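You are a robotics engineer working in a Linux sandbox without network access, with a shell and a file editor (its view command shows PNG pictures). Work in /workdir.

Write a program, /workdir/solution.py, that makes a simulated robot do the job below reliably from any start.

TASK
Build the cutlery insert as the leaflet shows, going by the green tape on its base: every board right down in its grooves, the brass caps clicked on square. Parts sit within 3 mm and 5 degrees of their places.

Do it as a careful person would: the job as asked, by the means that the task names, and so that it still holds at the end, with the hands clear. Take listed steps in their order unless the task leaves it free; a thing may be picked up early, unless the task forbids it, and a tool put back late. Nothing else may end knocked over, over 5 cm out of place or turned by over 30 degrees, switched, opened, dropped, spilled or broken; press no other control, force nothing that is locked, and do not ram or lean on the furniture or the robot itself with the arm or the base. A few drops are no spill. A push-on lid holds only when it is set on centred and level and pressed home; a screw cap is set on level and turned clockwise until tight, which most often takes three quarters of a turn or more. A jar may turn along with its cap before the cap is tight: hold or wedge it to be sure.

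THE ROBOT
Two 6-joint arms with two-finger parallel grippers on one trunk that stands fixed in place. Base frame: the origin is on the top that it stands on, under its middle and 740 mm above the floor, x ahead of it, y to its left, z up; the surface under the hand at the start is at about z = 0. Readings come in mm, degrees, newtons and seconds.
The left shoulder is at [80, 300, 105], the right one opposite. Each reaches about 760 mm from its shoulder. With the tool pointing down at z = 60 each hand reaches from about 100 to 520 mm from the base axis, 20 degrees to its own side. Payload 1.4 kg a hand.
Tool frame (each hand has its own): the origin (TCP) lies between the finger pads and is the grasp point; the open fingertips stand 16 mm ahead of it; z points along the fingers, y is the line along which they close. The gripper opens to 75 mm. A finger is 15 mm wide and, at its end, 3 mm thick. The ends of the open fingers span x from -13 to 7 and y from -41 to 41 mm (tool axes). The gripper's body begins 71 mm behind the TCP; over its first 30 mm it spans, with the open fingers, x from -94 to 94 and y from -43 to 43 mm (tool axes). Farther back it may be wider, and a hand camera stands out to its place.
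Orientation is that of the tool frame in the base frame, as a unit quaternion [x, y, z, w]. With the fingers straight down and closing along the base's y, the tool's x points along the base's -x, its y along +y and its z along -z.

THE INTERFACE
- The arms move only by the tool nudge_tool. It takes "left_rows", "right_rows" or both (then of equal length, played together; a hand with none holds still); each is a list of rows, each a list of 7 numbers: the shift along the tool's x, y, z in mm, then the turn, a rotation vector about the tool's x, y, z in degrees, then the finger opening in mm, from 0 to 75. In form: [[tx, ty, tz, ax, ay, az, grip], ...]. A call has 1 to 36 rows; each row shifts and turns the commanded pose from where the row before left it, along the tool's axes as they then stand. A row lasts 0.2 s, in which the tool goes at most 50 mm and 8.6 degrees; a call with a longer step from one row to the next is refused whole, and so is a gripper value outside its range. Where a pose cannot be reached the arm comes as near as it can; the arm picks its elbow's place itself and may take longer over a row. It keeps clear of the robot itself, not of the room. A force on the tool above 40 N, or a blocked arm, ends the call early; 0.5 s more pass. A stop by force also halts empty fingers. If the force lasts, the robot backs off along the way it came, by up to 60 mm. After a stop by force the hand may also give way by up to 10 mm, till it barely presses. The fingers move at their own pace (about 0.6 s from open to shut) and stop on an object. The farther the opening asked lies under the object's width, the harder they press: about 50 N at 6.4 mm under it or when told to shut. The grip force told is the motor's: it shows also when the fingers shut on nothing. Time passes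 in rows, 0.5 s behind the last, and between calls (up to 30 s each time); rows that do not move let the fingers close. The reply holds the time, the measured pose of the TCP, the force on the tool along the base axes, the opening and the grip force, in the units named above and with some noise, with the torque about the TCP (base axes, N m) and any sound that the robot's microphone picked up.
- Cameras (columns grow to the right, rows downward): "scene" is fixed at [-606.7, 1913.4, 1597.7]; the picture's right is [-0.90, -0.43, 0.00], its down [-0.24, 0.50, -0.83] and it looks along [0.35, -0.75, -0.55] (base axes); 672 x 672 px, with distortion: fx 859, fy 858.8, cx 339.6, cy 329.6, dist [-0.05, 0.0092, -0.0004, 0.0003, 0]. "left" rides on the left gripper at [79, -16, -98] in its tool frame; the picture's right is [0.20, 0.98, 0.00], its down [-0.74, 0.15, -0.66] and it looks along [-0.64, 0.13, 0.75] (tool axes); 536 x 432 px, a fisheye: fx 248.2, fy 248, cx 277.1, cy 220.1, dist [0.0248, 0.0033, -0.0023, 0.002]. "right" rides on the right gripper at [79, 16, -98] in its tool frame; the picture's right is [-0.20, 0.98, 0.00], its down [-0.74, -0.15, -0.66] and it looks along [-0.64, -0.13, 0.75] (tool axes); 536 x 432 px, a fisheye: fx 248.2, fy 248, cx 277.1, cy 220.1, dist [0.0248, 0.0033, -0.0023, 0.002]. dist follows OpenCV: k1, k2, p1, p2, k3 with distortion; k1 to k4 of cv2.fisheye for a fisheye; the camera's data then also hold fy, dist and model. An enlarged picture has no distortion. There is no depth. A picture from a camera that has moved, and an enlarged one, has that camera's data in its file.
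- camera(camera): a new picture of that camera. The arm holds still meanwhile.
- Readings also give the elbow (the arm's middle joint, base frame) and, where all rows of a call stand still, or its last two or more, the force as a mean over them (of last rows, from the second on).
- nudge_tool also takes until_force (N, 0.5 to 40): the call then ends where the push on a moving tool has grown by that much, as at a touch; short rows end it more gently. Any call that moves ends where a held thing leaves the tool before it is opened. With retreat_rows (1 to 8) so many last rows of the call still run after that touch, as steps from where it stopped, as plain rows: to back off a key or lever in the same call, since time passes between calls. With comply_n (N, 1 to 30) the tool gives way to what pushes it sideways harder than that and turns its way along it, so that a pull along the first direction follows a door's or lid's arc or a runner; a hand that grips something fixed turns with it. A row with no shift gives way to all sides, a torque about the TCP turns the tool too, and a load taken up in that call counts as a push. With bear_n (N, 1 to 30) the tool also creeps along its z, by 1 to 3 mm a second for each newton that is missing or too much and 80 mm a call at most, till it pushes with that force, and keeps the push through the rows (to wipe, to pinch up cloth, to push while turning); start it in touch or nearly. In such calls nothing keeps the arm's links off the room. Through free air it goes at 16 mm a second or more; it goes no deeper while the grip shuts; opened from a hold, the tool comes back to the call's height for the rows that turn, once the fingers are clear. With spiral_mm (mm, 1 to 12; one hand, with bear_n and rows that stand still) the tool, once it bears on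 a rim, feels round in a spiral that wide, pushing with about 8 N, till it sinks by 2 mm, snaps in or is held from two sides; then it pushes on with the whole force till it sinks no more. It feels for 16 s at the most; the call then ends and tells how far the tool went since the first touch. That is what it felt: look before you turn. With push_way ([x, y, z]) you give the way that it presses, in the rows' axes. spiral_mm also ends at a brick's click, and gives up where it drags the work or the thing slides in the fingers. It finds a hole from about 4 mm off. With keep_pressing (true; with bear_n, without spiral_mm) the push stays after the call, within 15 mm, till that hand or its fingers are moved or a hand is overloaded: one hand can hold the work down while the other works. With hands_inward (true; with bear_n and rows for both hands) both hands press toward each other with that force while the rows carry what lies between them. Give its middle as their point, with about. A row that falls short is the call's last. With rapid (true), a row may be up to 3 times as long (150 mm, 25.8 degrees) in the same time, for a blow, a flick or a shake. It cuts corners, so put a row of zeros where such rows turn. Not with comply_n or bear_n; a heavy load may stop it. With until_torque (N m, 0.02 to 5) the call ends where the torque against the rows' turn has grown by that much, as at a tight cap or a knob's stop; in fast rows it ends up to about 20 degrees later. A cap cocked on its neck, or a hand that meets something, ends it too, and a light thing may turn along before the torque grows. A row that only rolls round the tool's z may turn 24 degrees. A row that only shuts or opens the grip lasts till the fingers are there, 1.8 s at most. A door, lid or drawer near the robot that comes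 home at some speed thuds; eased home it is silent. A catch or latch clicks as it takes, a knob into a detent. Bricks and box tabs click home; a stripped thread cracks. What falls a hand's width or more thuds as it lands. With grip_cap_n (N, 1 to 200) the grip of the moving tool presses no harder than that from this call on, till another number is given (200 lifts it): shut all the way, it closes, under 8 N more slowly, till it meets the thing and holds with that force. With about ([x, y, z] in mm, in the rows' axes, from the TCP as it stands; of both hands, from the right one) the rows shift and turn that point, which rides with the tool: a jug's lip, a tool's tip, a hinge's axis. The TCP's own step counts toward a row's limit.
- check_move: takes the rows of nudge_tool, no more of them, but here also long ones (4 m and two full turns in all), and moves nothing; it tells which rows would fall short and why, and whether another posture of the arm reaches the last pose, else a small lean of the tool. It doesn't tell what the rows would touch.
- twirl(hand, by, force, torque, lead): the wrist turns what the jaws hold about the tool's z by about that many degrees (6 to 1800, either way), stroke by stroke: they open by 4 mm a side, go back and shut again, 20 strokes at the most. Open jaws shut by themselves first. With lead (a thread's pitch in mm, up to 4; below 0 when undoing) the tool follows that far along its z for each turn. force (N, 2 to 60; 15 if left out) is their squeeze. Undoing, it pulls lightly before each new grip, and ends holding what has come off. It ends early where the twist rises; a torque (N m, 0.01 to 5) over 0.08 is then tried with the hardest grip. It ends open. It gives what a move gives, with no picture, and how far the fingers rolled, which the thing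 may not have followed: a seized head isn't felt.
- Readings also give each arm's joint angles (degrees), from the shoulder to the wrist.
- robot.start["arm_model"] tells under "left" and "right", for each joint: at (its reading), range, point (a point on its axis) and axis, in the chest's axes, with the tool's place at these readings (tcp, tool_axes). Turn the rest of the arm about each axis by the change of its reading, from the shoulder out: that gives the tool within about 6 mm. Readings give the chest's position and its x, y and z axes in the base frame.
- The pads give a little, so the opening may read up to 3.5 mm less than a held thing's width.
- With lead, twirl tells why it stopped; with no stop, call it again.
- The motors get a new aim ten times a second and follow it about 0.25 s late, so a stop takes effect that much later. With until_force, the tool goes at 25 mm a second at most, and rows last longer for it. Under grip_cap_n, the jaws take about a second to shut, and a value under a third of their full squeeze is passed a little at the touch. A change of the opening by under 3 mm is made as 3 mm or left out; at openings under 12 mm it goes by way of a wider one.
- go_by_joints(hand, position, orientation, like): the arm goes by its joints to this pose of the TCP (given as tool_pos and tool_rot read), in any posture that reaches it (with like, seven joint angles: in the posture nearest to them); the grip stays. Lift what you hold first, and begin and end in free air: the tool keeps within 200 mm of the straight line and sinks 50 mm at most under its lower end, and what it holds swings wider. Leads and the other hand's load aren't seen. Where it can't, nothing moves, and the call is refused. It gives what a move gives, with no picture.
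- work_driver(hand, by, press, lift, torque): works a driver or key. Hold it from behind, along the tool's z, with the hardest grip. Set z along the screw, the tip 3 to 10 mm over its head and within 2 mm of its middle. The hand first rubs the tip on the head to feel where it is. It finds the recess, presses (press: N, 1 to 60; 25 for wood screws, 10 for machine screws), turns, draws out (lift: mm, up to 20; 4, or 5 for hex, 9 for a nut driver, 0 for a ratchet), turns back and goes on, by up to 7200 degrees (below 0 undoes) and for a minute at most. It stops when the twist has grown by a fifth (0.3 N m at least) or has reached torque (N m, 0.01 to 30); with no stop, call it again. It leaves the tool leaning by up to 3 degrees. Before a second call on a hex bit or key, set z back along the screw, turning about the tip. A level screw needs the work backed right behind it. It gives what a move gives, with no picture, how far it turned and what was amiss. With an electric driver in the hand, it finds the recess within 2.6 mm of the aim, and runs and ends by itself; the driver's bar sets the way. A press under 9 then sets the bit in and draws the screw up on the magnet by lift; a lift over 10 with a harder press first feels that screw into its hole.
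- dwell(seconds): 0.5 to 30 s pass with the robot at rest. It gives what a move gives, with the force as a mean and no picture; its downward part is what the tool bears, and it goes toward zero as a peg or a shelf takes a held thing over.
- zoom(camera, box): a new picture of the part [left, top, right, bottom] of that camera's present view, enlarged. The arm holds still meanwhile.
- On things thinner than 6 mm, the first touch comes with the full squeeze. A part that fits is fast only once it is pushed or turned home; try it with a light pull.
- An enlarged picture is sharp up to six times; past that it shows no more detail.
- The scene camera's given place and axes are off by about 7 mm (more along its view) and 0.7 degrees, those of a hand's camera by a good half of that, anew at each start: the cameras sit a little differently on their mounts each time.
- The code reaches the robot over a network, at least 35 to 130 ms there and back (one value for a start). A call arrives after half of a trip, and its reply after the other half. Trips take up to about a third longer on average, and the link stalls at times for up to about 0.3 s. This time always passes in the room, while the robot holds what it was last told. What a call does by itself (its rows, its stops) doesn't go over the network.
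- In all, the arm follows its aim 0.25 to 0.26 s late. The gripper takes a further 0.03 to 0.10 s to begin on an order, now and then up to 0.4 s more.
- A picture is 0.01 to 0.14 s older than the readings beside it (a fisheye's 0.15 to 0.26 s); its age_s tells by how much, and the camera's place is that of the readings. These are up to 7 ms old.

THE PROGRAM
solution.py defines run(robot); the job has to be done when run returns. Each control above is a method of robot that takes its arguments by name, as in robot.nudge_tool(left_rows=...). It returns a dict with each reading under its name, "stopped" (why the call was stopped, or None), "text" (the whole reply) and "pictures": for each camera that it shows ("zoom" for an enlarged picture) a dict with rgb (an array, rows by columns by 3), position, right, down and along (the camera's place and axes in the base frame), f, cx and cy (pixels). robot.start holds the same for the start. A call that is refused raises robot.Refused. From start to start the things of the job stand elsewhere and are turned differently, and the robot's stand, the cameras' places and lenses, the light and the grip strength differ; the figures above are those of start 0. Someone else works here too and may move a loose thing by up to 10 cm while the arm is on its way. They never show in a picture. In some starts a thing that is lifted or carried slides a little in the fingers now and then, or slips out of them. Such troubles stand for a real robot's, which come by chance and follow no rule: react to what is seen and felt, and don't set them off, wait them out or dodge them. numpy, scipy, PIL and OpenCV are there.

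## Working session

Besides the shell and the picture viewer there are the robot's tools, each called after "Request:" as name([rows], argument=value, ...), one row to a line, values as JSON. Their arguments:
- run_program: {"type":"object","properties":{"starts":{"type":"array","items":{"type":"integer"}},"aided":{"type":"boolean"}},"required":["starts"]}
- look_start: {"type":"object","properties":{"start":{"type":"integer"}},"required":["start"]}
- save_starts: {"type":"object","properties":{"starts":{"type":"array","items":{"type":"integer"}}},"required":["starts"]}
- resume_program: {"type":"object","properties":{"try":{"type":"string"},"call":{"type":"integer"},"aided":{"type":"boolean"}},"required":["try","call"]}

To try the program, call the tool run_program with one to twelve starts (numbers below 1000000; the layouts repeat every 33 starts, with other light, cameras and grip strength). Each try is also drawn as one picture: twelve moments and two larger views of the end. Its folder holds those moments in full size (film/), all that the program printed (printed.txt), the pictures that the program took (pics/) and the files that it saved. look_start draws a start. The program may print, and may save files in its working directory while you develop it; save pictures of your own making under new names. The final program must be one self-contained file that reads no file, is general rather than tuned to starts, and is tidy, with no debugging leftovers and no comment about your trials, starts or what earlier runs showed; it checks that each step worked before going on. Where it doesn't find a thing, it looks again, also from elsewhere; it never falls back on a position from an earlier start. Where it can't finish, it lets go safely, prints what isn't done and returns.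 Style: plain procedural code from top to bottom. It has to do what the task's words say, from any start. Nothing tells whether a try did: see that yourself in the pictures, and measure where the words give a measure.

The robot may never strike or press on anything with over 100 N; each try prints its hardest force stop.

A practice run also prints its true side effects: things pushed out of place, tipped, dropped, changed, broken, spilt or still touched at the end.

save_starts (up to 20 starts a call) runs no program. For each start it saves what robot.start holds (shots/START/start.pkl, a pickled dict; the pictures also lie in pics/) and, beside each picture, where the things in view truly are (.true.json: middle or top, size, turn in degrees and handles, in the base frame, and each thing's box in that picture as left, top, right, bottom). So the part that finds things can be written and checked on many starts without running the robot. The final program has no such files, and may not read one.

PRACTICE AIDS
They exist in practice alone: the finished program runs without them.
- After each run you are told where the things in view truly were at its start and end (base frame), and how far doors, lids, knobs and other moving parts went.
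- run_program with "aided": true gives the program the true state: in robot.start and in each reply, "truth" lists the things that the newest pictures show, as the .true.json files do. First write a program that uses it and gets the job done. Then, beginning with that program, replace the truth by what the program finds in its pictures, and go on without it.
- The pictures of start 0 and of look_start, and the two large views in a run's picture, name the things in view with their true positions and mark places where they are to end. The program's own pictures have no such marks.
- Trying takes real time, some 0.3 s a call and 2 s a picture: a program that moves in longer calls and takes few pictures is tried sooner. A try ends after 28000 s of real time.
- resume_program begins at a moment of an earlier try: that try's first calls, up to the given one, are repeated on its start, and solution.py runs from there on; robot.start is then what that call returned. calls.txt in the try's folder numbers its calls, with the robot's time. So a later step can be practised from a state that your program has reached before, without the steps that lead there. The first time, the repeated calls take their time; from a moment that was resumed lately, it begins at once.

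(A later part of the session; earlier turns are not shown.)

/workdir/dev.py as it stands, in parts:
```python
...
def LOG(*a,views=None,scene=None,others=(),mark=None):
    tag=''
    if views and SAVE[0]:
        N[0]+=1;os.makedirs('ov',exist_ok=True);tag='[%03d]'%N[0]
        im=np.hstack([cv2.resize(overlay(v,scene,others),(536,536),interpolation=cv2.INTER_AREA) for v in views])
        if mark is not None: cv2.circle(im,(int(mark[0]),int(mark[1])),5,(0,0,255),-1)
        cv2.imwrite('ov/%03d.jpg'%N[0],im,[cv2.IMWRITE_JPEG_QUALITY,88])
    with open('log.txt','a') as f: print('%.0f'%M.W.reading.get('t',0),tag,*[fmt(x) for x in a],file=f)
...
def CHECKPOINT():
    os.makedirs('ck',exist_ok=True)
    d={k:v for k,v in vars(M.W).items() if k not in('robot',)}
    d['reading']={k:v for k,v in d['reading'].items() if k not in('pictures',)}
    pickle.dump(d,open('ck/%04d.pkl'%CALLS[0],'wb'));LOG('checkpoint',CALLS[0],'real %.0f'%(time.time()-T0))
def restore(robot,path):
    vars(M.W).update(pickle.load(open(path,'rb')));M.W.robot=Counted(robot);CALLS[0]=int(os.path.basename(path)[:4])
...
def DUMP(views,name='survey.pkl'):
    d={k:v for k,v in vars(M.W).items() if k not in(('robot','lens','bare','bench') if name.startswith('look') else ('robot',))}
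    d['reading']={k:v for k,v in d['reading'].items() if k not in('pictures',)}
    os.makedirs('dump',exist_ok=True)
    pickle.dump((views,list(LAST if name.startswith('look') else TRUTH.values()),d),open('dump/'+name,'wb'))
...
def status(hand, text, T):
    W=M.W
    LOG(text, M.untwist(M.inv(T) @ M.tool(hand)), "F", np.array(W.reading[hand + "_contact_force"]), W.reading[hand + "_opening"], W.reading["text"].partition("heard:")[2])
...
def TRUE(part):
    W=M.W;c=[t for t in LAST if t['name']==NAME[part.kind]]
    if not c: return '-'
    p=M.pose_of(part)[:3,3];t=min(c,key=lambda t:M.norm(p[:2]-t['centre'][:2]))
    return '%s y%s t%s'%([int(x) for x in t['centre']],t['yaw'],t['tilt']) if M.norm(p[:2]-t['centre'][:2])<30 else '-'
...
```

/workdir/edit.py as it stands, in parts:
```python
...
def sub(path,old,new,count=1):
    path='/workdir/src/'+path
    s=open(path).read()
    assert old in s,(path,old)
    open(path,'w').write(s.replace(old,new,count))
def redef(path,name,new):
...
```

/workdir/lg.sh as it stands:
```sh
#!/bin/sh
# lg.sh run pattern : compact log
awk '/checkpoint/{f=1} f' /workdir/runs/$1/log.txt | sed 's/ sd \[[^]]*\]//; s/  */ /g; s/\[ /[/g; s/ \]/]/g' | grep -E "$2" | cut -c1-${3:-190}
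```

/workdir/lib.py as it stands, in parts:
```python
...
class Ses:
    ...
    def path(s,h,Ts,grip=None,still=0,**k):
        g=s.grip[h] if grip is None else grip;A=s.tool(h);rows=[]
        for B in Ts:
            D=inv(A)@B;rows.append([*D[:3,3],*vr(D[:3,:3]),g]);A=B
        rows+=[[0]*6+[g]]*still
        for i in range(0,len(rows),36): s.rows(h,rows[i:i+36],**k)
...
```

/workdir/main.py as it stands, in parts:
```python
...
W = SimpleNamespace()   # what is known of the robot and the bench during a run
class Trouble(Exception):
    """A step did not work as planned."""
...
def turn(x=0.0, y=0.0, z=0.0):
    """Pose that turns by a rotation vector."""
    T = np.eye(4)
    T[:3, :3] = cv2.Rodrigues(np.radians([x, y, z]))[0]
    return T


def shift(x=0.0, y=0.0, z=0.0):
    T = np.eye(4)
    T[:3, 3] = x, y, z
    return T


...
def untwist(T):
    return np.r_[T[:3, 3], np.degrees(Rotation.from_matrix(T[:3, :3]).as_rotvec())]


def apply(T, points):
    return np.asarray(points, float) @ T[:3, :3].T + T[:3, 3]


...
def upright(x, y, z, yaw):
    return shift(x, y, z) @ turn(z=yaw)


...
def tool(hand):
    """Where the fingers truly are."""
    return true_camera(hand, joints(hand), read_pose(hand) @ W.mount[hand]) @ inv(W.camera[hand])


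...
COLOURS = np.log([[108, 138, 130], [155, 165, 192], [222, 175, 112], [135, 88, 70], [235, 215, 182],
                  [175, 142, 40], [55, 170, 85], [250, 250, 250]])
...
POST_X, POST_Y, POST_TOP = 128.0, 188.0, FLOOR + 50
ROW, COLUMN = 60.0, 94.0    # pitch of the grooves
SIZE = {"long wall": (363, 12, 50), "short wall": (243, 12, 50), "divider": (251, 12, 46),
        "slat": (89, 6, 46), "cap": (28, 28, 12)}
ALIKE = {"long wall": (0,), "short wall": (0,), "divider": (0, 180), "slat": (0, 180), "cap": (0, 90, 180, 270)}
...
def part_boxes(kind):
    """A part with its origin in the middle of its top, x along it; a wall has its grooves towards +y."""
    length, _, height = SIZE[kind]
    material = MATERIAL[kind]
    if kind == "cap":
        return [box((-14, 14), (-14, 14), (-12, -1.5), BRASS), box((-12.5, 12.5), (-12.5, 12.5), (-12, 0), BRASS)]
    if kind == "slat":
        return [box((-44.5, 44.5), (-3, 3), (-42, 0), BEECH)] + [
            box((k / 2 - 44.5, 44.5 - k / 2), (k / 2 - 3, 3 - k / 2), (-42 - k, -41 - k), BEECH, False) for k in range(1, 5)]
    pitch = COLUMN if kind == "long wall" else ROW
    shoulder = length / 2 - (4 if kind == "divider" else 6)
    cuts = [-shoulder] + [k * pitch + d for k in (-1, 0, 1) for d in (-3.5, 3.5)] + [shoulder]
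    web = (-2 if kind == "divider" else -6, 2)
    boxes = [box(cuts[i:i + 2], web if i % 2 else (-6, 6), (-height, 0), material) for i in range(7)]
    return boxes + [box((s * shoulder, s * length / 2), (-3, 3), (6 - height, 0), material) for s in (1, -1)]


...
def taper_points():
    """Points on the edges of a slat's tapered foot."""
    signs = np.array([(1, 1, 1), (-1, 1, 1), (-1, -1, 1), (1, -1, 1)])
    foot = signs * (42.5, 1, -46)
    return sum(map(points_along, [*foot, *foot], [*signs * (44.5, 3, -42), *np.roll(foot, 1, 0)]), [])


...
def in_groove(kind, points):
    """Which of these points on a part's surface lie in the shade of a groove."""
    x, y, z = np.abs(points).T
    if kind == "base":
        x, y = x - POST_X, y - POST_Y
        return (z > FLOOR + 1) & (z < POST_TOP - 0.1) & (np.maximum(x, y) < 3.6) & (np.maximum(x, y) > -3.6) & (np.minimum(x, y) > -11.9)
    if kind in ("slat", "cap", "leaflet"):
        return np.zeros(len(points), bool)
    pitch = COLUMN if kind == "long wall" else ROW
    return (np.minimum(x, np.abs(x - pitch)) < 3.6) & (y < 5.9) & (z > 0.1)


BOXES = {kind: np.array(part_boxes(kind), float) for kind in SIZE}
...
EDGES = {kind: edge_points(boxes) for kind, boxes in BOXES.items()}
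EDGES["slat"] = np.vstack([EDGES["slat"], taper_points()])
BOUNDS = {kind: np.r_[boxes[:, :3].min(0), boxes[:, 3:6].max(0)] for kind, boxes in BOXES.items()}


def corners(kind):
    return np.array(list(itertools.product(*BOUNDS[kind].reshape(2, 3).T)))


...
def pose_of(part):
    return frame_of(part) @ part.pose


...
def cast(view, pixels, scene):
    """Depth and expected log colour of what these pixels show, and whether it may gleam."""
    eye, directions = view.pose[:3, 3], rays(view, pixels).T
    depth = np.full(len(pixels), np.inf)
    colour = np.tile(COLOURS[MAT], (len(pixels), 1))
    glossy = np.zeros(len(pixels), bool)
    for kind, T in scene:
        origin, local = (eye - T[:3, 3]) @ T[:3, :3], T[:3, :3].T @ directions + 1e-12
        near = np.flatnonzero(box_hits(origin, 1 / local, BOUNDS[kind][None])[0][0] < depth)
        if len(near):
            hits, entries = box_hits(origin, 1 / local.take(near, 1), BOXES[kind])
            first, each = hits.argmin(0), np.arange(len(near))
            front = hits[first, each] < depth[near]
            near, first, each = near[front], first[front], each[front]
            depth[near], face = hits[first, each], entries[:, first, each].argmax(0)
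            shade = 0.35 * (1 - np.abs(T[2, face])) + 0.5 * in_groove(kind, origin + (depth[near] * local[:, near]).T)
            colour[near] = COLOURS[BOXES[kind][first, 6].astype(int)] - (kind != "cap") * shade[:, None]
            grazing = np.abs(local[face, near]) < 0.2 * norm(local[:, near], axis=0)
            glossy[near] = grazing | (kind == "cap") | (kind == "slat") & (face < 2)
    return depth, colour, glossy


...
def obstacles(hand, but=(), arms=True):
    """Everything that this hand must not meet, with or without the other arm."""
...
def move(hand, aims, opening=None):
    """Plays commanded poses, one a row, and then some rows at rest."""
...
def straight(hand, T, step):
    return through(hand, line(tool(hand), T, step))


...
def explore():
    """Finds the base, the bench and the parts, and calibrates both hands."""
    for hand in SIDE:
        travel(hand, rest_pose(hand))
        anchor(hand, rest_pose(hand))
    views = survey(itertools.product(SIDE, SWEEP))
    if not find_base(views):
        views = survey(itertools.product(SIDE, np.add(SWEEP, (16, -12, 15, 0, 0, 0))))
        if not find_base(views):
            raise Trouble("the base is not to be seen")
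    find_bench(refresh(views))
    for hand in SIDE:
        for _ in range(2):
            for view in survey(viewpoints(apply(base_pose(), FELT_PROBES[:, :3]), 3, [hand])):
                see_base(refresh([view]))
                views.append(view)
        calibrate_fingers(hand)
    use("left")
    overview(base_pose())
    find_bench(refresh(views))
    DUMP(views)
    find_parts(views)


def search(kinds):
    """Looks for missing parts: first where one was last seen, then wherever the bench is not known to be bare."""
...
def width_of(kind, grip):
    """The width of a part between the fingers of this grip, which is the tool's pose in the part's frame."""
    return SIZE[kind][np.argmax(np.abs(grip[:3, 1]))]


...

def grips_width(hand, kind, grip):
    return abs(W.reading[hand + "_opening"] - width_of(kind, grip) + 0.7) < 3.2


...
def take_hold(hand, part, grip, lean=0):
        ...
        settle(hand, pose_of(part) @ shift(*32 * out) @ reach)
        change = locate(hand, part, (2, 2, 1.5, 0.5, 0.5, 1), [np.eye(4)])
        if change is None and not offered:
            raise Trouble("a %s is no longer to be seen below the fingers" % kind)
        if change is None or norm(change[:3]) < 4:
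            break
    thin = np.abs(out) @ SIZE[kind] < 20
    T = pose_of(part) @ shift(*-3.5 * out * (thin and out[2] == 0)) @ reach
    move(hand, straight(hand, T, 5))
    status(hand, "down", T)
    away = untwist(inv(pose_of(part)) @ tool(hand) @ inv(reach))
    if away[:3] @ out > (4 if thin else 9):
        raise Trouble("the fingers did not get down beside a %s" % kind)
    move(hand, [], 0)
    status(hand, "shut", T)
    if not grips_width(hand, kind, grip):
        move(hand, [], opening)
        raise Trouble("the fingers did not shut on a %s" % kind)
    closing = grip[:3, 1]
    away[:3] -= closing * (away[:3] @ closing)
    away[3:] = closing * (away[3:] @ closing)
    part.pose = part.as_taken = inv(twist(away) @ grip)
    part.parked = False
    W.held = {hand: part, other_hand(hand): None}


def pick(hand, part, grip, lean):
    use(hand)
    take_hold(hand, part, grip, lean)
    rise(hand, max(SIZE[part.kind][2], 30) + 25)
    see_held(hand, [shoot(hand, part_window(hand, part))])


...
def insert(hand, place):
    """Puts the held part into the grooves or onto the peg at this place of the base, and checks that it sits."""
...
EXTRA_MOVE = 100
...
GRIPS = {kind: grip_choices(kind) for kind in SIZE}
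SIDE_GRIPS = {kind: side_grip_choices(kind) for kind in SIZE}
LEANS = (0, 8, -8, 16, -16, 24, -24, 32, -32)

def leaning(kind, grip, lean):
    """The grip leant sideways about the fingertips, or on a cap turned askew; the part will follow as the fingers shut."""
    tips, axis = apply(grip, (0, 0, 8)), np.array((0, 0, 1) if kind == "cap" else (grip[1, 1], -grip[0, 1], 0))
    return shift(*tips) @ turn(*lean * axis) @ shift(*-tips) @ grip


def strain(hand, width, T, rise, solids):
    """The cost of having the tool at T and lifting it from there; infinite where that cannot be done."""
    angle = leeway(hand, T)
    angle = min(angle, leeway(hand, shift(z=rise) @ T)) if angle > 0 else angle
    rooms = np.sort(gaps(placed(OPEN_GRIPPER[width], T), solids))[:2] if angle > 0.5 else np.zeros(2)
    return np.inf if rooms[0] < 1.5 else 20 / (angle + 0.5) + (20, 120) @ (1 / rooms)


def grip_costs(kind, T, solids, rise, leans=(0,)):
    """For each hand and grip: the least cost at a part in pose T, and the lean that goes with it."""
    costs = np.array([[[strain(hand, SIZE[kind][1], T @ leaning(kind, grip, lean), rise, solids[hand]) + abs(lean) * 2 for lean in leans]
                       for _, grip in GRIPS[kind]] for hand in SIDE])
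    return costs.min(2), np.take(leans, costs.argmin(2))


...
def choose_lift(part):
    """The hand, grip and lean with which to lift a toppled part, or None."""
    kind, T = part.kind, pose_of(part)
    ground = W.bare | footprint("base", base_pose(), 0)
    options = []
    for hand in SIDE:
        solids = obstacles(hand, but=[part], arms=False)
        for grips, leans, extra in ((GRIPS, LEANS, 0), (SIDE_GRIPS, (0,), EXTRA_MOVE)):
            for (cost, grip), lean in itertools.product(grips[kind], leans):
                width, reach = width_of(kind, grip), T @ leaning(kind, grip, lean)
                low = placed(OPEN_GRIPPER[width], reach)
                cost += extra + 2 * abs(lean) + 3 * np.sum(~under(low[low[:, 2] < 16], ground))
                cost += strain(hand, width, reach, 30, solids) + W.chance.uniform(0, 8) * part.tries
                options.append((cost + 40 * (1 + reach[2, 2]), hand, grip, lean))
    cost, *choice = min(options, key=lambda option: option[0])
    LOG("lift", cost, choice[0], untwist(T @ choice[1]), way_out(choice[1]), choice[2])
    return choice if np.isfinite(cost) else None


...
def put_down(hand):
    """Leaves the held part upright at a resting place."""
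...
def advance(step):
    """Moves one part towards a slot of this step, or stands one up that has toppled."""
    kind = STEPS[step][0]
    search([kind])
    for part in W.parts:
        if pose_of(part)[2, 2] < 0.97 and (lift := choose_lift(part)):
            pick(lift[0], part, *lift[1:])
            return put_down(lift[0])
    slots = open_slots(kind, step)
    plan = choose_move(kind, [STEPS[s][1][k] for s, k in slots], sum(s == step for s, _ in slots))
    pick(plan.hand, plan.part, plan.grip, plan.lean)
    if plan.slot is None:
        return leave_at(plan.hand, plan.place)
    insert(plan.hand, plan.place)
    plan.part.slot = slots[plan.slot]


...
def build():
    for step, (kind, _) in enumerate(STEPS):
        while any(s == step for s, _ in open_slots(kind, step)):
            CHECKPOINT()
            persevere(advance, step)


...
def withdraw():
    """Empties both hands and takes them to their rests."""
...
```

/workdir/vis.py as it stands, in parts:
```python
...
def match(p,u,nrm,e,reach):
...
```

View /tmp/m.jpg

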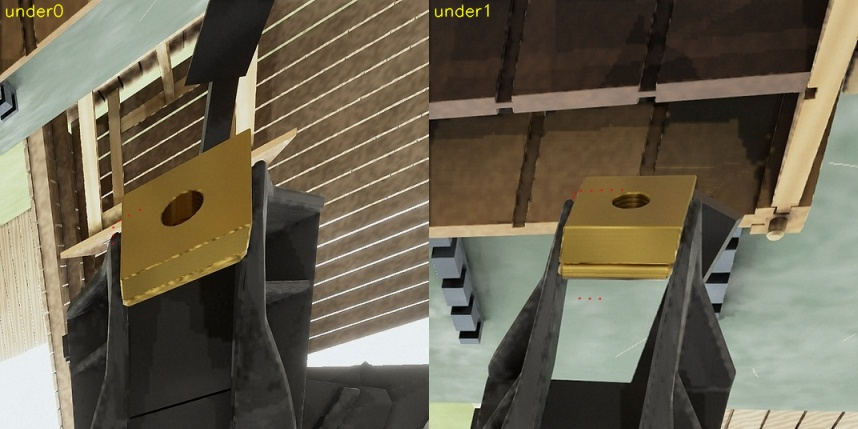

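```bash
cd /workdir; cat > /tmp/e1.py <<'EOF'
import sys; sys.path.insert(0,'/workdir')
from edit import *
sub('20_parts.py','''    if kind in ("slat", "cap", "leaflet"):
        return np.zeros(len(points), bool)
''','''    if kind == "cap":
        return (np.hypot(x, y) < HOLE) & (z > 11.9)
    if kind in ("slat", "leaflet"):
        return np.zeros(len(points), bool)
''')
sub('20_parts.py','''lie in the shade of a groove."""''','''lie in the shade of a groove or a hole."""''')
sub('20_parts.py','''ROW, COLUMN = 60.0, 94.0    # pitch of the grooves
''','''ROW, COLUMN = 60.0, 94.0    # pitch of the grooves
HOLE = 5.0                  # radius of the hole under a cap
''')
sub('20_parts.py','''EDGES["slat"] = np.vstack([EDGES["slat"], taper_points()])
''','''EDGES["slat"] = np.vstack([EDGES["slat"], taper_points()])
EDGES["cap"] = np.vstack([EDGES["cap"], [(*apply(turn(z=a), (HOLE, 0, -12)), *turn(z=a)[:3, 1], 1.3) for a in range(0, 360, 15)]])
''')
sub('30_vision.py','''            shade = 0.35 * (1 - np.abs(T[2, face])) + 0.5 * in_groove(kind, origin + (depth[near] * local[:, near]).T)
            colour[near] = COLOURS[BOXES[kind][first, 6].astype(int)] - (kind != "cap") * shade[:, None]
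''','''            shade = 0.35 * (kind != "cap") * (1 - np.abs(T[2, face])) + 0.5 * in_groove(kind, origin + (depth[near] * local[:, near]).T)
            colour[near] = COLOURS[BOXES[kind][first, 6].astype(int)] - shade[:, None]
''')
redef('60_handle.py','grips_width','''
def askew(hand, kind):
    """Whether the fingers hold a cap by its corners."""
    return kind == "cap" and 29.5 < W.reading[hand + "_opening"] < 41


def grips_width(hand, kind, grip):
    return abs(W.reading[hand + "_opening"] - width_of(kind, grip) + 0.7) < 3.2 or askew(hand, kind)
''')
sub('60_handle.py','''    move(hand, straight(hand, T, 5))
    status(hand, "down", T)
    away = untwist(inv(pose_of(part)) @ tool(hand) @ inv(reach))
    if away[:3] @ out > (4 if thin else 9):
        raise Trouble("the fingers did not get down beside a %s" % kind)
''','''    for _ in range(2):
        move(hand, straight(hand, T, 5))
        status(hand, "down", T)
        away = untwist(inv(pose_of(part)) @ tool(hand) @ inv(reach))
        if away[:3] @ out < (2.5 if thin else 7):
            break
        T = pose_of(part) @ shift(*-min(away[:3] @ out, 6) * out) @ inv(pose_of(part)) @ T
    if away[:3] @ out > (4 if thin else 9):
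        raise Trouble("the fingers did not get down beside a %s" % kind)
''')
sub('60_handle.py','''    closing = grip[:3, 1]
    away[:3]''','''    grip = reach if askew(hand, kind) else grip
    closing = grip[:3, 1]
    away[:3]''')
sub('70_plan.py','''    """The grip leant sideways about the fingertips, or on a cap turned askew; the part will follow as the fingers shut."""''','''    """The grip leant sideways about the fingertips, which a board will follow as the fingers shut; on a cap, turned askew."""''')
sub('70_plan.py','''rise, solids[hand]) + abs(lean) * 2 for lean in leans]''','''rise, solids[hand]) + lean_cost(kind, lean)
                        for lean in leans]''')
sub('70_plan.py','''def strain(''','''def lean_cost(kind, lean):
    """A cap that is taken askew has to be put down and taken again."""
    return 0.8 * EXTRA_MOVE if kind == "cap" and lean else 2 * abs(lean)


def strain(''')
sub('70_plan.py','LEANS = (0, 8, -8, 16, -16, 24, -24, 32, -32)','LEANS = (0, 8, -8, 16, -16, 24, -24, 32, -32, 40, -40)')
sub('80_mend.py','cost += extra + 2 * abs(lean) +','cost += extra + lean_cost(kind, lean) +')
sub('90_run.py','''    if plan.slot is None:
        return leave_at''','''    if askew(plan.hand, kind):
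        return put_down(plan.hand)
    if plan.slot is None:
        return leave_at''')
EOF
python /tmp/e1.py; sh build.sh; python -c "import main"
cat > strip.py <<'EOF'
"""main.py -> final.py without the development lines"""
import re,ast
out=[l for l in open('/workdir/main.py').read().split('\n') if not re.match(r'\s*(LOG|CHECKPOINT|status|DUMP|TRUE)\(',l)]
s='\n'.join(out)
assert not re.search(r'\b(LOG|CHECKPOINT|status|DUMP|TRUE)\b',s)
ast.parse(s);open('/workdir/final.py','w').write(s);print(len(out),'lines, longest',max(map(len,out)))
# undefined names and unused top-level names
import builtins,symtable
t=ast.parse(s);top=set()
for n in t.body:
    if isinstance(n,(ast.FunctionDef,ast.ClassDef)): top.add(n.name)
    elif isinstance(n,(ast.Import,ast.ImportFrom)): top|={(a.asname or a.name) for a in n.names}
    else: top|={x.id for x in ast.walk(n) if isinstance(x,ast.Name) and isinstance(x.ctx,ast.Store)}
used=set()
def walk(tb):
    for sy in tb.get_symbols():
        if sy.is_referenced() and (sy.is_global() or tb.get_type()=='module'):
            used.add(sy.get_name())
            if sy.get_name() not in top and not hasattr(builtins,sy.get_name()): print('UNDEFINED',sy.get_name(),'in',tb.get_name())
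    for c in tb.get_children(): walk(c)
walk(symtable.symtable(s,'f','exec'))
print('unused',sorted(n for n in top-used if len(n)>1))
for f in t.body:
    if isinstance(f,ast.FunctionDef):
        st={x.id for x in ast.walk(f) if isinstance(x,ast.Name) and isinstance(x.ctx,ast.Store)}|{a.arg for a in f.args.args}
        ld={x.id for x in ast.walk(f) if isinstance(x,ast.Name) and isinstance(x.ctx,ast.Load)}
        if st-ld-{'_'}: print('unused local',f.name,st-ld-{'_'})
EOF
python strip.py
```

```text
2033 lines, longest 138
unused ['MISTAKEN', 'edge_points', 'grip_choices', 'part_boxes', 'pointing', 'run', 'side_grip_choices']
```

```bash
cd /workdir; cat > /tmp/e1.py <<'EOF'
import sys; sys.path.insert(0,'/workdir')
from edit import *
redef('10_head.py','pointing','')
EOF
python /tmp/e1.py; sh build.sh; cat >> dev.py <<'EOF'

def pointing(x, y, z, yaw, pitch=0.0, roll=0.0):
    return M.upright(x, y, z, yaw) @ M.turn(y=180 - pitch) @ M.turn(x=roll)
EOF
sed -n 55,66p src/10_head.py
cat > solution.py <<'EOF'
import sys; sys.path.insert(0,'/workdir')
import main,pickle,cv2
from main import *
import dev
from dev import LOG
FORCE=[16,-24,8]
_c=main.choose_move
def choose(kind,slots,allowed):
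    p=_c(kind,slots,allowed)
    if FORCE and not p.part.parked and not p.part.tries and not p.lean:
        S=obstacles(p.hand,but=[p.part],arms=False); sk=FORCE.pop(0)
        c,p.grip,p.lean=min(((c+strain(p.hand,28,pose_of(p.part)@leaning('cap',g,s),20,S),g,s) for c,g in GRIPS['cap'] for s in (sk,-sk)),key=lambda e:e[0])
        LOG('FORCED',p.lean,c)
        main.pick(p.hand,p.part,p.grip,p.lean); main.put_down(p.hand)
        return choose(kind,slots,allowed)
    return p
main.choose_move=choose
def run(robot):
    dev.restore(robot,'/workdir/runs/024_start3/ck/0895.pkl'); W.mishaps=0; main.PATIENCE=8
    try: build()
    except Trouble: pass
    withdraw()
EOF
```

```text
def upright(x, y, z, yaw):
    return shift(x, y, z) @ turn(z=yaw)


def between(A, B, share):
    T = A @ turn(*untwist(inv(A) @ B)[3:] * share)
    T[:3, 3] += (B - A)[:3, 3] * share
    return T


# ---------------------------------------------------------------- the arms
```

Request:
resume_program(try="024_start3", call=895, aided=true)

```text
start 3: the program ran to its end; ended at 2392 s after 493 calls; force stops 0; side effects: none; picture: runs/028_start3/film.png
truly, at the start (base frame, mm): long oak wall middle [365.0, 412.0, 29.0], turned 0.0 degrees; short oak wall middle [320.0, 498.0, 29.0], turned 0.0 degrees; long oak wall middle [365.0, 455.0, 29.0], turned 0.0 degrees; short oak wall middle [320.0, 541.0, 29.0], turned 0.0 degrees; walnut divider middle [147.0, 627.0, 23.0], turned -1.0 degrees; walnut divider middle [320.0, -112.0, 27.0], turned 0.0 degrees; walnut divider middle [320.0, -155.0, 27.0], turned 0.0 degrees; beech slat middle [210.0, -245.0, 27.0], turned -90.0 degrees; beech slat middle [254.0, -245.0, 27.0], turned -90.0 degrees; beech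 slat middle [298.0, -245.0, 27.0], turned -90.0 degrees; beech slat middle [342.0, -245.0, 27.0], turned -90.0 degrees; beech slat middle [386.0, -245.0, 27.0], turned -90.0 degrees; beech slat middle [430.0, -245.0, 27.0], turned -90.0 degrees; beech slat middle [474.0, -245.0, 27.0], turned -90.0 degrees; brass corner cap middle [594.0, 529.0, 6.0], turned -152.0 degrees; brass corner cap middle [564.0, 614.0, 6.0], turned 12.0 degrees
truly, at the end (base frame, mm): long oak wall middle [468.0, 150.0, 33.0], turned 90.0 degrees; short oak wall middle [340.0, -38.0, 33.0], turned 0.0 degrees; long oak wall middle [212.0, 150.0, 33.0], turned -90.0 degrees; short oak wall middle [340.0, 338.0, 33.0], turned -180.0 degrees; walnut divider middle [339.0, 244.0, 31.0], turned 0.0 degrees; walnut divider middle [340.0, 150.0, 31.0], turned 0.0 degrees; walnut divider middle [339.0, 56.0, 31.0], turned 0.0 degrees; beech slat middle [399.0, 197.0, 31.0], turned -90.0 degrees; beech slat middle [399.0, 291.0, 31.0], turned -90.0 degrees; beech slat middle [399.0, 102.0, 31.0], turned -90.0 degrees; beech slat middle [399.0, 9.0, 31.0], turned -90.0 degrees; brass corner cap middle [212.0, 338.0, 65.0], turned -90.0 degrees; brass corner cap middle [487.0, 567.0, 6.0], turned 21.0 degrees; brass corner cap middle [651.0, -151.0, 6.0], turned -130.0 degrees
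a cap does not go into its place
a cap does not go into its place
the left hand was stopped: out of reach
the left hand was stopped: out of reach
there is nowhere to put a cap
there is nowhere to put a cap
there is nowhere to put a cap
there is nowhere to put a cap
there is nowhere to put a cap
```

```bash
cd /workdir; ./lg.sh 028_start3 "plan|RETRY|TROUBLE|STOP|check |search|fallen|FORCED|shut|down|feet|press|stand|felt" 200
```

```text
1711 plan cap [567.65 -151.33 11.26] right grip [0. 0. -6.15] -24.00 lean 0 to [-128. -188. 70.] 180.00 cost 12.45 21.33
1711 FORCED 16 17.10
1724 down [-1.5 -0.85 -0.96 0.17 -0.3 -0.3] F [1.1 -0.1 0.] 48.10 
1726 shut [-0.47 -0.42 0.23 -0. -0.42 -0.17] F [0.3 -0.3 -0.2] 27.00 
1728 put down 9.78 [137.98 -465.51 12.] 90.00
1735 feet [0.13 -0.43 69.89 0.17 -0.47 69.66] pose [0.14 -0.34 69.77 -0.52 -0.05 -0.09] true -
1739 feet [0.6 1.85 15.26 0.42 2.04 15.63] pose [0.52 1.78 15.44 0.78 0.04 0.38] true -
1744 stand [3.34 -0.18 0.46 -0.15 0.44 0.11] F [1.6 0. 3.2] 26.80 
1750 plan cap [490. -300. 12.] right grip [0. 0. -7.77] -3.00 lean 0 to [-128. -188. 70.] 180.00 cost 8.15 16.74
1763 down [-2.11 1.14 -3.82 0.03 -0.26 -0.05] F [-1.8 0.1 1.6] 47.80 
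1764 down [-1.64 0.24 -2.66 -0.08 -0.38 0.06] F [-0.5 -0.4 -0.1] 47.80 
1766 shut [-1.71 0.35 -2.15 -0.07 -0.26 0.06] F [-0.7 -0.1 0.] 27.30 
1775 feet [0.64 0.33 53.14 0.51 0.46 52.73] pose [0.66 0.49 52.94 -0.46 0.38 0.27] true -
1779 feet [1.13 1.48 16.37 1.24 1.37 16.61] pose [1.16 1.35 16.49 0.35 -0.14 -0.24] true -
1784 feet [0.44 0.21 14.14 0.39 0.26 14.43] pose [0.43 0.09 14.28 0.66 0.05 0.1] true -
1789 felt [-1.76 -0.77 -8.93 0.13 -0.55 -0.04] F [0.4 1.7 5.8] 27.30 
1789 feet [-0.14 -0.73 1.98 -0.24 -0.63 1.82] pose [-0.22 -0.59 1.9 -0.46 -0.14 0.21] true -
1791 press 8 [-1.3 1.02 -1.6 -0.08 -0.54 -0.12] F [0. 0. 8.] 27.30 
1792 press 12 [-1.46 1.54 -1.08 -0.09 -0.54 -0.12] F [0.2 0.2 11.7] 27.30 
1794 press 16 [-1.02 1.22 0.4 -0.24 -0.38 -0.11] F [0.1 0.7 13.4] 27.30 snap
1799 check [0.17 0.93 0.26] 0.84 true -
1799 plan cap [579.47 552.27 12.1] left grip [0. 0. -5.92] -27.00 lean 0 to [-128. 188. 70.] 90.00 cost 10.16 25.61
1799 FORCED -24 22.05
1831 down [0.67 0.7 0.89 0.05 -0.2 0.11] F [1.7 1.2 1.] 48.10 
1833 shut [-0.71 0.66 -1.82 0.2 -0.09 0.19] F [0.9 -0.5 -0.2] 27.00 
1835 put down 12.30 [-197.04 325.5 12.] 0.00
1845 feet [2.37 -0.99 69.72 2.36 -0.98 70.18] pose [2.02 -0.84 69.94 -0.69 -1.63 0.02] true [138, 473, 76] y179.0 t3
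1849 feet [0.03 -0.46 14.88 0.12 -0.55 14.35] pose [0.17 -0.37 14.61 -0.62 0.46 -0.17] true [137, 473, 22] y179.0 t3
1854 stand [0.5 0.3 0.01 0.12 0.09 0.2] F [0.3 0.7 4.2] 27.00 
1860 plan cap [129.17 479.87 12.] left grip [0. 0. -7.54] -6.00 lean 0 to [-128. 188. 70.] 180.00 cost 10.81 15.63
1878 down [-1.41 -1.98 -0.21 0.45 0.15 -0.37] F [0.1 -0.5 0.5] 48.10 
1880 shut [-2.17 -1.86 0.45 0.47 -0.19 -0.02] F [0.2 0.7 0.8] 27.30 
1892 feet [1.8 0.29 53.67 1.75 0.33 54.4] pose [1.52 0.25 54.03 0.28 -1.22 0.08] true [210, 338, 118] y0.0 t1
1896 feet [0.49 0.41 14.33 0.55 0.35 14.16] pose [0.58 0.39 14.24 -0.07 0.28 -0.12] true [211, 337, 78] y-1.0 t1
1901 felt [-1.65 -0.33 -9.22 -0.08 -0.39 -0.21] F [0.1 0. 11.4] 27.30 
1901 feet [-0.79 -0.15 1.97 -0.9 -0.04 1.92] pose [-0.83 -0.08 1.95 -0.07 0.04 0.23] true [212, 338, 66] y0.0 t1
1903 press 8 [-0.7 0.24 -2.14 0.15 -0.38 -0.01] F [0.4 0. 8.6] 27.30 
1904 press 12 [-0.69 0.14 -2.14 0.16 -0.27 0.1] F [0.5 -0.6 9.] 27.30 
1906 press 16 [-0.68 0.14 -2.04 0.16 -0.27 0.1] F [0. 0.3 9.7] 27.30 
1907 press 20 [-0.68 0.14 -2.04 0.16 -0.27 0.1] F [0. -0.3 10.1] 27.30 
1908 press 24 [-0.68 0.14 -2.04 0.16 -0.27 0.1] F [0.5 0.1 8.4] 27.30 
1910 press 28 [-0.68 0.14 -2.04 0.16 -0.27 0.1] F [-0.3 0.3 10.] 27.30 
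1911 press 32 [-0.58 0.14 -2.05 0.16 -0.27 0.1] F [0.6 -0.5 10.] 27.30 
1913 press 36 [-0.58 0.14 -2.05 0.16 -0.27 0.1] F [0.4 0.2 9.9] 27.30 
1914 press 40 [-0.58 0.14 -2.05 0.16 -0.27 0.1] F [1.2 0.4 10.2] 27.30 
1916 press 44 [-0.58 0.14 -2.05 0.16 -0.27 0.1] F [0.6 0.5 9.3] 27.30 
1917 RETRY [0. 0.]
1918 feet [-14.7 -15.98 59.64 -15.18 -16.25 53.17] pose [-13.41 -14.87 56.24 -5.96 7.34 0.13] true [225, 354, 120] y-1.0 t10
1922 feet [-6.84 -9.89 51.23 -7. -9.94 47.81] pose [-6.21 -9.16 49.48 -3.62 3.39 0.12] true [218, 348, 113] y-1.0 t5
1927 feet [-6.63 -7.44 40.14 -6.79 -7.36 38.04] pose [-6.26 -6.96 39.07 -2.1 2.19 0.24] true [218, 345, 103] y0.0 t4
1930 feet [-6.51 -4.71 36.28 -6.49 -4.78 34.67] pose [-6.13 -4.43 35.47 -1.51 1.79 -0.09] true [218, 343, 99] y-1.0 t3
1934 feet [-7.38 -5.68 34.89 -7.44 -5.66 33.28] pose [-6.98 -5.41 34.07 -1.24 2.06 0.08] true [219, 344, 98] y0.0 t4
1942 felt [-8.9 5.95 -18.39 -0.99 -1.84 0.04] F [-0.7 0.6 -0.5] 27.30 
1942 feet [-7.27 -6.09 12.18 -7.31 -6.09 10.61] pose [-6.82 -5.89 11.38 -0.97 2.25 0.02] true [218, 344, 75] y0.0 t3
1942 RETRY [-2.5 -2.5]
1944 feet [-14.98 -8.69 38.61 -15.05 -8.77 35.59] pose [-14.12 -8.33 37.06 -1.9 4.28 -0.07] true [226, 347, 101] y-1.0 t5
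1948 feet [-6.47 -4.28 33.8 -6.56 -4.24 32.35] pose [-6.17 -3.98 33.06 -1.32 1.66 0.13] true [218, 342, 97] y0.0 t3
1952 feet [-6.99 -4.39 33.18 -7.01 -4.41 31.79] pose [-6.63 -4.17 32.48 -1.08 1.75 -0.01] true [218, 342, 96] y0.0 t3
1956 feet [-8.06 -3.81 33.54 -7.99 -3.92 32.03] pose [-7.57 -3.67 32.78 -0.94 2.14 -0.21] true [219, 342, 96] y-1.0 t4
1960 feet [-7.51 -3.88 33.06 -7.67 -3.76 31.57] pose [-7.17 -3.6 32.31 -1.04 2.02 0.27] true [219, 342, 96] y0.0 t4
1967 felt [-7.88 4.49 -16.64 -0.81 -1.57 0.06] F [0.6 -0.3 -0.7] 27.30 
1967 feet [-4.21 -2.25 9.87 -4.22 -2.28 8.5] pose [-3.79 -2.1 9.17 -0.76 2.05 -0.03] true [215, 340, 73] y0.0 t3
1967 RETRY [-2.5 -2.5]
1970 feet [-9.92 -4.51 38.3 -9.89 -4.64 35.97] pose [-9.2 -4.29 37.11 -1.4 3.36 -0.2] true [221, 342, 101] y-1.0 t5
1973 feet [-6.29 -4.01 33.86 -6.25 -4.09 32.52] pose [-5.92 -3.83 33.19 -1.08 1.67 -0.13] true [218, 342, 97] y0.0 t3
1977 feet [-6.73 -4.09 33.14 -6.86 -4.01 31.53] pose [-6.35 -3.8 32.33 -1.18 2.1 0.19] true [218, 342, 96] y0.0 t3
1980 feet [-6.66 -3.63 32.85 -6.84 -3.49 31.47] pose [-6.38 -3.34 32.15 -1.03 1.78 0.33] true [218, 342, 96] y0.0 t3
1984 feet [-7.7 -3.95 32.77 -7.71 -3.98 31.27] pose [-7.28 -3.75 32.01 -1.05 2.02 -0.04] true [219, 342, 96] y0.0 t3
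1991 felt [-8.58 4.65 -17.08 -1.19 -1.67 -0.3] F [1. -1. 0.6] 27.30 
1991 feet [-4.62 -2.62 10.49 -4.87 -2.42 8.98] pose [-4.34 -2.28 9.73 -1.14 1.96 0.45] true [216, 340, 74] y0.0 t3
1991 RETRY [-2.5 -2.5]
1994 TROUBLE a cap does not go into its place
1997 put down 10.76 [-196.48 325.48 12.] 180.00
2003 feet [-5.37 5.47 56.04 -5.56 5.66 56.11] pose [-4.83 4.91 56.04 3.12 3.02 0.4] true [149, 469, 59] y0.0 t5
2007 feet [-0.88 2.82 9.1 -1.03 2.97 9.57] pose [-0.95 2.69 9.33 0.98 0.01 0.32] true [145, 470, 13] y0.0 t2
2011 feet [0.92 1.9 12.9 1.06 1.75 13.37] pose [0.91 1.7 13.13 0.6 -0.36 -0.3] true [144, 471, 17] y0.0 t1
2014 feet [-0.01 0.6 14.23 0.01 0.59 14.42] pose [-0.03 0.55 14.32 0.23 -0.17 -0.03] true [145, 472, 18] y0.0 t1
2020 stand [-1.08 -0.37 -3.2 -0.24 -0.05 -0.08] F [-0.3 0.4 7.7] 27.30 
2024 plan cap [130.06 479.96 12.] left grip [0. 0. -7.54] -6.00 lean 0 to [-128. 188. 70.] 0.00 cost 9.97 15.63
2042 down [-0.33 -0.08 -0.7 0.01 -0.2 -0.02] F [-0.4 0.8 0.8] 48.10 
2043 shut [-0.74 0.2 -0.64 0.12 -0.43 -0.13] F [0.1 -0.6 1.1] 27.30 
2056 feet [-0.15 0.43 53.16 -0.21 0.49 52.55] pose [0.02 0.51 52.85 -0.27 0.97 0.12] true [211, 338, 117] y180.0 t1
2060 feet [-2. 0.04 15.95 -2.04 0.07 15.51] pose [-1.86 0.09 15.73 -0.14 0.77 0.06] true [209, 338, 80] y179.0 t1
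2064 feet [0.86 0.4 14.83 0.86 0.41 14.86] pose [0.87 0.39 14.85 0.09 0.02 0.] true [212, 338, 79] y179.0 t1
2069 felt [-1.52 0.29 -9.35 -0.11 -0.55 -0.22] F [0.4 0.6 8.5] 27.30 
2069 feet [0.7 0.56 1.83 0.69 0.56 2.09] pose [0.63 0.52 1.96 0.2 -0.32 0.01] true [212, 338, 66] y180.0 t1
2071 press 8 [-0.8 0.29 -1.9 -0.2 -0.2 0.01] F [1.5 -0.3 7.4] 27.30 
2072 press 12 [-0.8 0.29 -1.9 -0.2 -0.2 0.01] F [-0.2 0. 7.3] 27.30 
2074 press 16 [-0.8 0.29 -1.9 -0.2 -0.2 0.01] F [0. 1. 7.5] 27.30 
2075 press 20 [-0.8 0.29 -1.9 -0.2 -0.2 0.01] F [0.6 -0.8 8.] 27.30 
2076 press 24 [-0.8 0.29 -1.9 -0.2 -0.2 0.01] F [-0.5 0.8 7.7] 27.30 
2078 press 28 [-0.8 0.29 -1.9 -0.2 -0.2 0.01] F [-0.6 -0.8 7.4] 27.30 
2079 press 32 [-0.8 0.29 -1.9 -0.2 -0.2 0.01] F [0.4 0.3 8.] 27.30 
2081 press 36 [-0.8 0.29 -1.9 -0.2 -0.2 0.01] F [0.8 0.8 9.3] 27.30 
2082 press 40 [-0.8 0.29 -1.9 -0.2 -0.2 0.01] F [0. 0.7 8.2] 27.30 
2083 press 44 [-0.7 0.3 -1.91 -0.2 -0.2 0.01] F [0.6 -0.3 7.9] 27.30 
2085 RETRY [0. 0.]
2086 feet [19.87 12.92 54.42 19.39 12.59 61.17] pose [17.97 11.53 57.62 5.87 -7.99 0.03] true [230, 350, 122] y179.0 t10
2090 feet [10.27 7.05 49.55 10.3 6.82 52.92] pose [9.54 6.24 51.19 3.33 -3.56 -0.27] true [221, 345, 115] y179.0 t5
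2095 feet [8.06 6.35 41.76 7.84 6.46 44.16] pose [7.33 6. 42.94 1.93 -2.99 0.32] true [219, 344, 107] y180.0 t4
2098 feet [9.67 4.26 38.1 9.62 4.23 40.14] pose [9.05 3.96 39.1 1.35 -2.81 -0.] true [221, 342, 103] y180.0 t4
2102 feet [9.69 4.58 36.74 9.76 4.47 38.19] pose [9.3 4.34 37.46 0.89 -2.06 -0.2] true [221, 342, 101] y179.0 t3
2110 felt [-10.59 3.52 -21.61 -0.92 -2.29 -0.51] F [0. 0.6 -0.2] 27.30 
2110 feet [8.55 3.56 13.9 8.22 3.84 15.54] pose [7.89 3.49 14.7 1. -2.36 0.6] true [220, 342, 78] y180.0 t4
2110 RETRY [2.5 2.5]
2112 feet [17.93 4.66 40.78 17.26 5.15 43.8] pose [16.63 4.56 42.25 1.6 -4.6 1.1] true [228, 343, 106] y-179.0 t6
2116 feet [8.97 3.27 35.84 8.99 3.21 37.26] pose [8.53 3.08 36.54 0.76 -2.14 -0.1] true [220, 341, 100] y179.0 t3
2120 feet [8.84 2.43 36.49 8.73 2.49 38.] pose [8.31 2.29 37.23 0.82 -2.28 0.15] true [220, 340, 101] y180.0 t4
2124 feet [9.18 3.52 35.42 9.22 3.44 36.87] pose [8.74 3.32 36.14 0.76 -2.21 -0.14] true [220, 341, 100] y179.0 t3
2128 feet [9.02 4.04 35.99 8.91 4.11 37.57] pose [8.46 3.9 36.77 0.83 -2.41 0.16] true [220, 342, 101] y180.0 t4
2135 felt [-11.42 4.16 -20.87 -0.98 -2.29 -0.29] F [0. 0. 0.3] 27.30 
2135 feet [7.07 1.96 13.15 6.81 2.16 14.93] pose [6.39 1.85 14.02 1. -2.65 0.44] true [218, 340, 78] y180.0 t3
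2135 RETRY [2.5 2.5]
2137 feet [17.42 4.44 40.48 17.05 4.63 43.76] pose [16.19 4.17 42.07 1.72 -5.02 0.48] true [228, 342, 106] y180.0 t6
2142 feet [9.31 3.02 35.93 9.36 2.94 37.27] pose [8.9 2.83 36.59 0.71 -2.04 -0.15] true [220, 341, 100] y179.0 t3
2145 feet [8.7 2.55 36.72 8.73 2.48 38.14] pose [8.26 2.36 37.42 0.75 -2.16 -0.12] true [220, 340, 101] y179.0 t3
2149 feet [8.81 3.72 36.54 8.59 3.91 37.99] pose [8.23 3.67 37.25 0.72 -2.27 0.4] true [220, 342, 101] y180.0 t3
2153 feet [8.74 2.56 36.22 8.95 2.31 37.71] pose [8.34 2.31 36.95 0.62 -2.41 -0.5] true [220, 340, 101] y179.0 t4
2160 felt [-11.57 3.59 -20.54 -0.72 -2.19 -0.24] F [0.8 0.2 0.4] 27.30 
2160 feet [7.03 1.27 12.93 6.83 1.43 14.44] pose [6.44 1.2 13.67 0.74 -2.36 0.35] true [218, 339, 77] y180.0 t3
2160 RETRY [2.5 2.5]
2162 TROUBLE a cap does not go into its place
2165 put down 11.01 [-196.63 325.51 12.] 0.00
2172 feet [4.83 -7.19 54.08 4.6 -6.95 53.93] pose [4.12 -6.43 53.97 -3.09 -2.82 0.49] true [149, 468, 58] y-180.0 t4
2176 feet [1.96 -5.82 8.37 1.81 -5.69 7.36] pose [2. -5.44 7.86 -1.5 0.57 0.3] true [145, 470, 14] y180.0 t2
2180 feet [-1.02 -0.31 14.87 -1.02 -0.3 14.81] pose [-1.02 -0.27 14.84 -0.14 0. 0.01] true [143, 473, 19] y180.0 t1
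2185 stand [-0.2 1.2 -2.82 0. -0.1 -0.25] F [-0.1 0.3 7.8] 27.30 
2190 plan cap [129.99 480.04 12.] left grip [0. 0. -7.31] -9.00 lean 0 to [-128. 188. 70.] 0.00 cost 9.83 16.60
2200 down [-0.78 0.26 -1.05 0.13 -0. 0.05] F [0.2 -0.3 -0.3] 48.10 
2201 shut [-0.97 1.07 -0.58 -0.24 0.24 -0.25] F [0. 0.4 2.] 27.30 
2210 feet [1.11 -0.86 52.18 1.13 -0.89 51.85] pose [1.24 -0.85 52.02 -0.13 0.56 -0.06] true [212, 337, 116] y179.0 t1
2214 feet [-0.68 0.48 15.91 -0.61 0.42 15.71] pose [-0.54 0.44 15.81 0.07 0.48 -0.13] true [211, 338, 80] y179.0 t0
2217 STOP None ["left hand out of reach, approached as far as the arm can: row 5 (row 5: the arm would meet the robot's body; short by 4.0 mm and 0.0 degrees)"] [-14. -27.3 132.9 63. 87.8 -12.6] [201.
2217 TROUBLE the left hand was stopped: out of reach
2220 put down 10.02 [-196.63 325.47 12.] 0.00
2227 feet [1.4 -0.73 70.34 1.48 -0.82 70.5] pose [1.28 -0.68 70.42 -0.44 -0.76 -0.17] true [145, 474, 74] y179.0 t2
2231 feet [-0.46 -1.35 13.79 -0.57 -1.24 13.44] pose [-0.53 -1.13 13.62 -0.78 -0.07 0.22] true [144, 473, 20] y180.0 t1
2236 stand [0.75 0.47 -0.67 -0.15 -0.06 -0.04] F [-1.2 -0.4 5.2] 27.30 
2242 plan cap [129.97 479.97 12.] left grip [0. 0. -7.54] -6.00 lean 0 to [-128. 188. 70.] 0.00 cost 13.70 15.63
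2251 down [0.35 -0.47 0.33 0.09 -0.06 -0.05] F [0.3 0.4 0.1] 48.40 
2253 shut [0.06 -0.56 0.26 0.1 0.06 0.06] F [-0.8 0.1 0.5] 27.30 
2261 feet [0.7 -0.69 51.14 0.71 -0.7 50.84] pose [0.82 -0.69 50.99 -0.05 0.57 -0.02] true [212, 337, 115] y180.0 t1
2265 feet [-1.17 0.7 14.53 -1.18 0.71 14.16] pose [-1.01 0.7 14.35 -0. 0.76 0.02] true [210, 338, 78] y180.0 t1
2270 STOP None ["left hand out of reach, approached as far as the arm can: row 14 (row 14: the arm would meet the robot's body; short by 4.0 mm and 0.0 degrees)"] [-12.4 -23.7 132.2 63.5 89.3 -10.8] [
2270 TROUBLE the left hand was stopped: out of reach
2273 put down 11.11 [-196.6 325.5 12.] 0.00
2280 feet [0.39 -1.4 70.54 0.39 -1.39 70.5] pose [0.31 -1.3 70.52 -0.48 -0.39 0.01] true [145, 473, 74] y180.0 t1
2284 feet [-1.75 1.85 16.78 -1.68 1.78 17.17] pose [-1.8 1.73 16.97 0.41 -0.39 -0.15] true [145, 474, 20] y180.0 t1
2290 stand [-0.64 0.36 -3.79 -0.52 0.1 0.09] F [0. -0.6 8.7] 27.30 
2295 plan cap [130.11 480.01 12.] left grip [0. 0. -7.08] -12.00 lean 0 to [-128. 188. 70.] 90.00 cost 8.49 18.06
2304 down [0.01 -0.59 -0.8 0.08 -0.08 0.13] F [-0.7 -1.4 0.1] 48.40 
2306 shut [0.5 -0.37 -1.01 -0.16 0.16 0.05] F [-0.3 0.3 0.9] 27.30 
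2316 feet [-2.16 -1.02 50.53 -2.08 -1.11 50.16] pose [-1.96 -1.07 50.35 -0.01 0.74 -0.18] true [213, 336, 115] y-90.0 t2
2320 feet [-0.1 0.41 15.11 -0.08 0.4 15.02] pose [-0.07 0.42 15.07 -0.06 0.12 -0.03] true [211, 337, 79] y-90.0 t1
2325 felt [-2.53 -0.07 -9.1 0.3 -0.45 -0.01] F [-0.6 -0.8 9.8] 27.30 
2325 feet [0.95 -0.49 1.44 1.03 -0.57 1.39] pose [0.94 -0.46 1.42 -0.34 -0.24 -0.17] true [212, 338, 66] y-90.0 t1
2327 press 8 [-0.73 -0.15 -1.18 0.21 -0.26 0.19] F [-0.4 0.5 7.1] 27.30 
2329 press 12 [-0.73 -0.14 -0.67 0.19 -0.43 0.03] F [1.1 -0.4 10.5] 27.30 
2330 press 16 [-0.04 0.17 0.67 -0.12 -0.43 0.24] F [0.7 0.7 14.5] 27.30 snap
2335 check [1.25 0.08 1.1] 0.64 true [212, 338, 65] y-90.0 t0
2335 plan cap [542.61 639.13 12.15] left grip [0. 0. -5.69] -30.00 lean 0 to [128. 188. 70.] 0.00 cost 9.35 28.19
2335 FORCED 8 22.20
2353 down [5.74 -1.13 2.97 -0.04 1.57 -0.21] F [-3.8 -1.7 2.] 48.10 
2355 shut [4.19 -1.26 2.89 0.05 1.24 -0.11] F [1.5 0.8 1.5] 27.30 
2357 TROUBLE there is nowhere to put a cap
2362 TROUBLE there is nowhere to put a cap
2366 TROUBLE there is nowhere to put a cap
2371 TROUBLE there is nowhere to put a cap
2375 TROUBLE there is nowhere to put a cap
```

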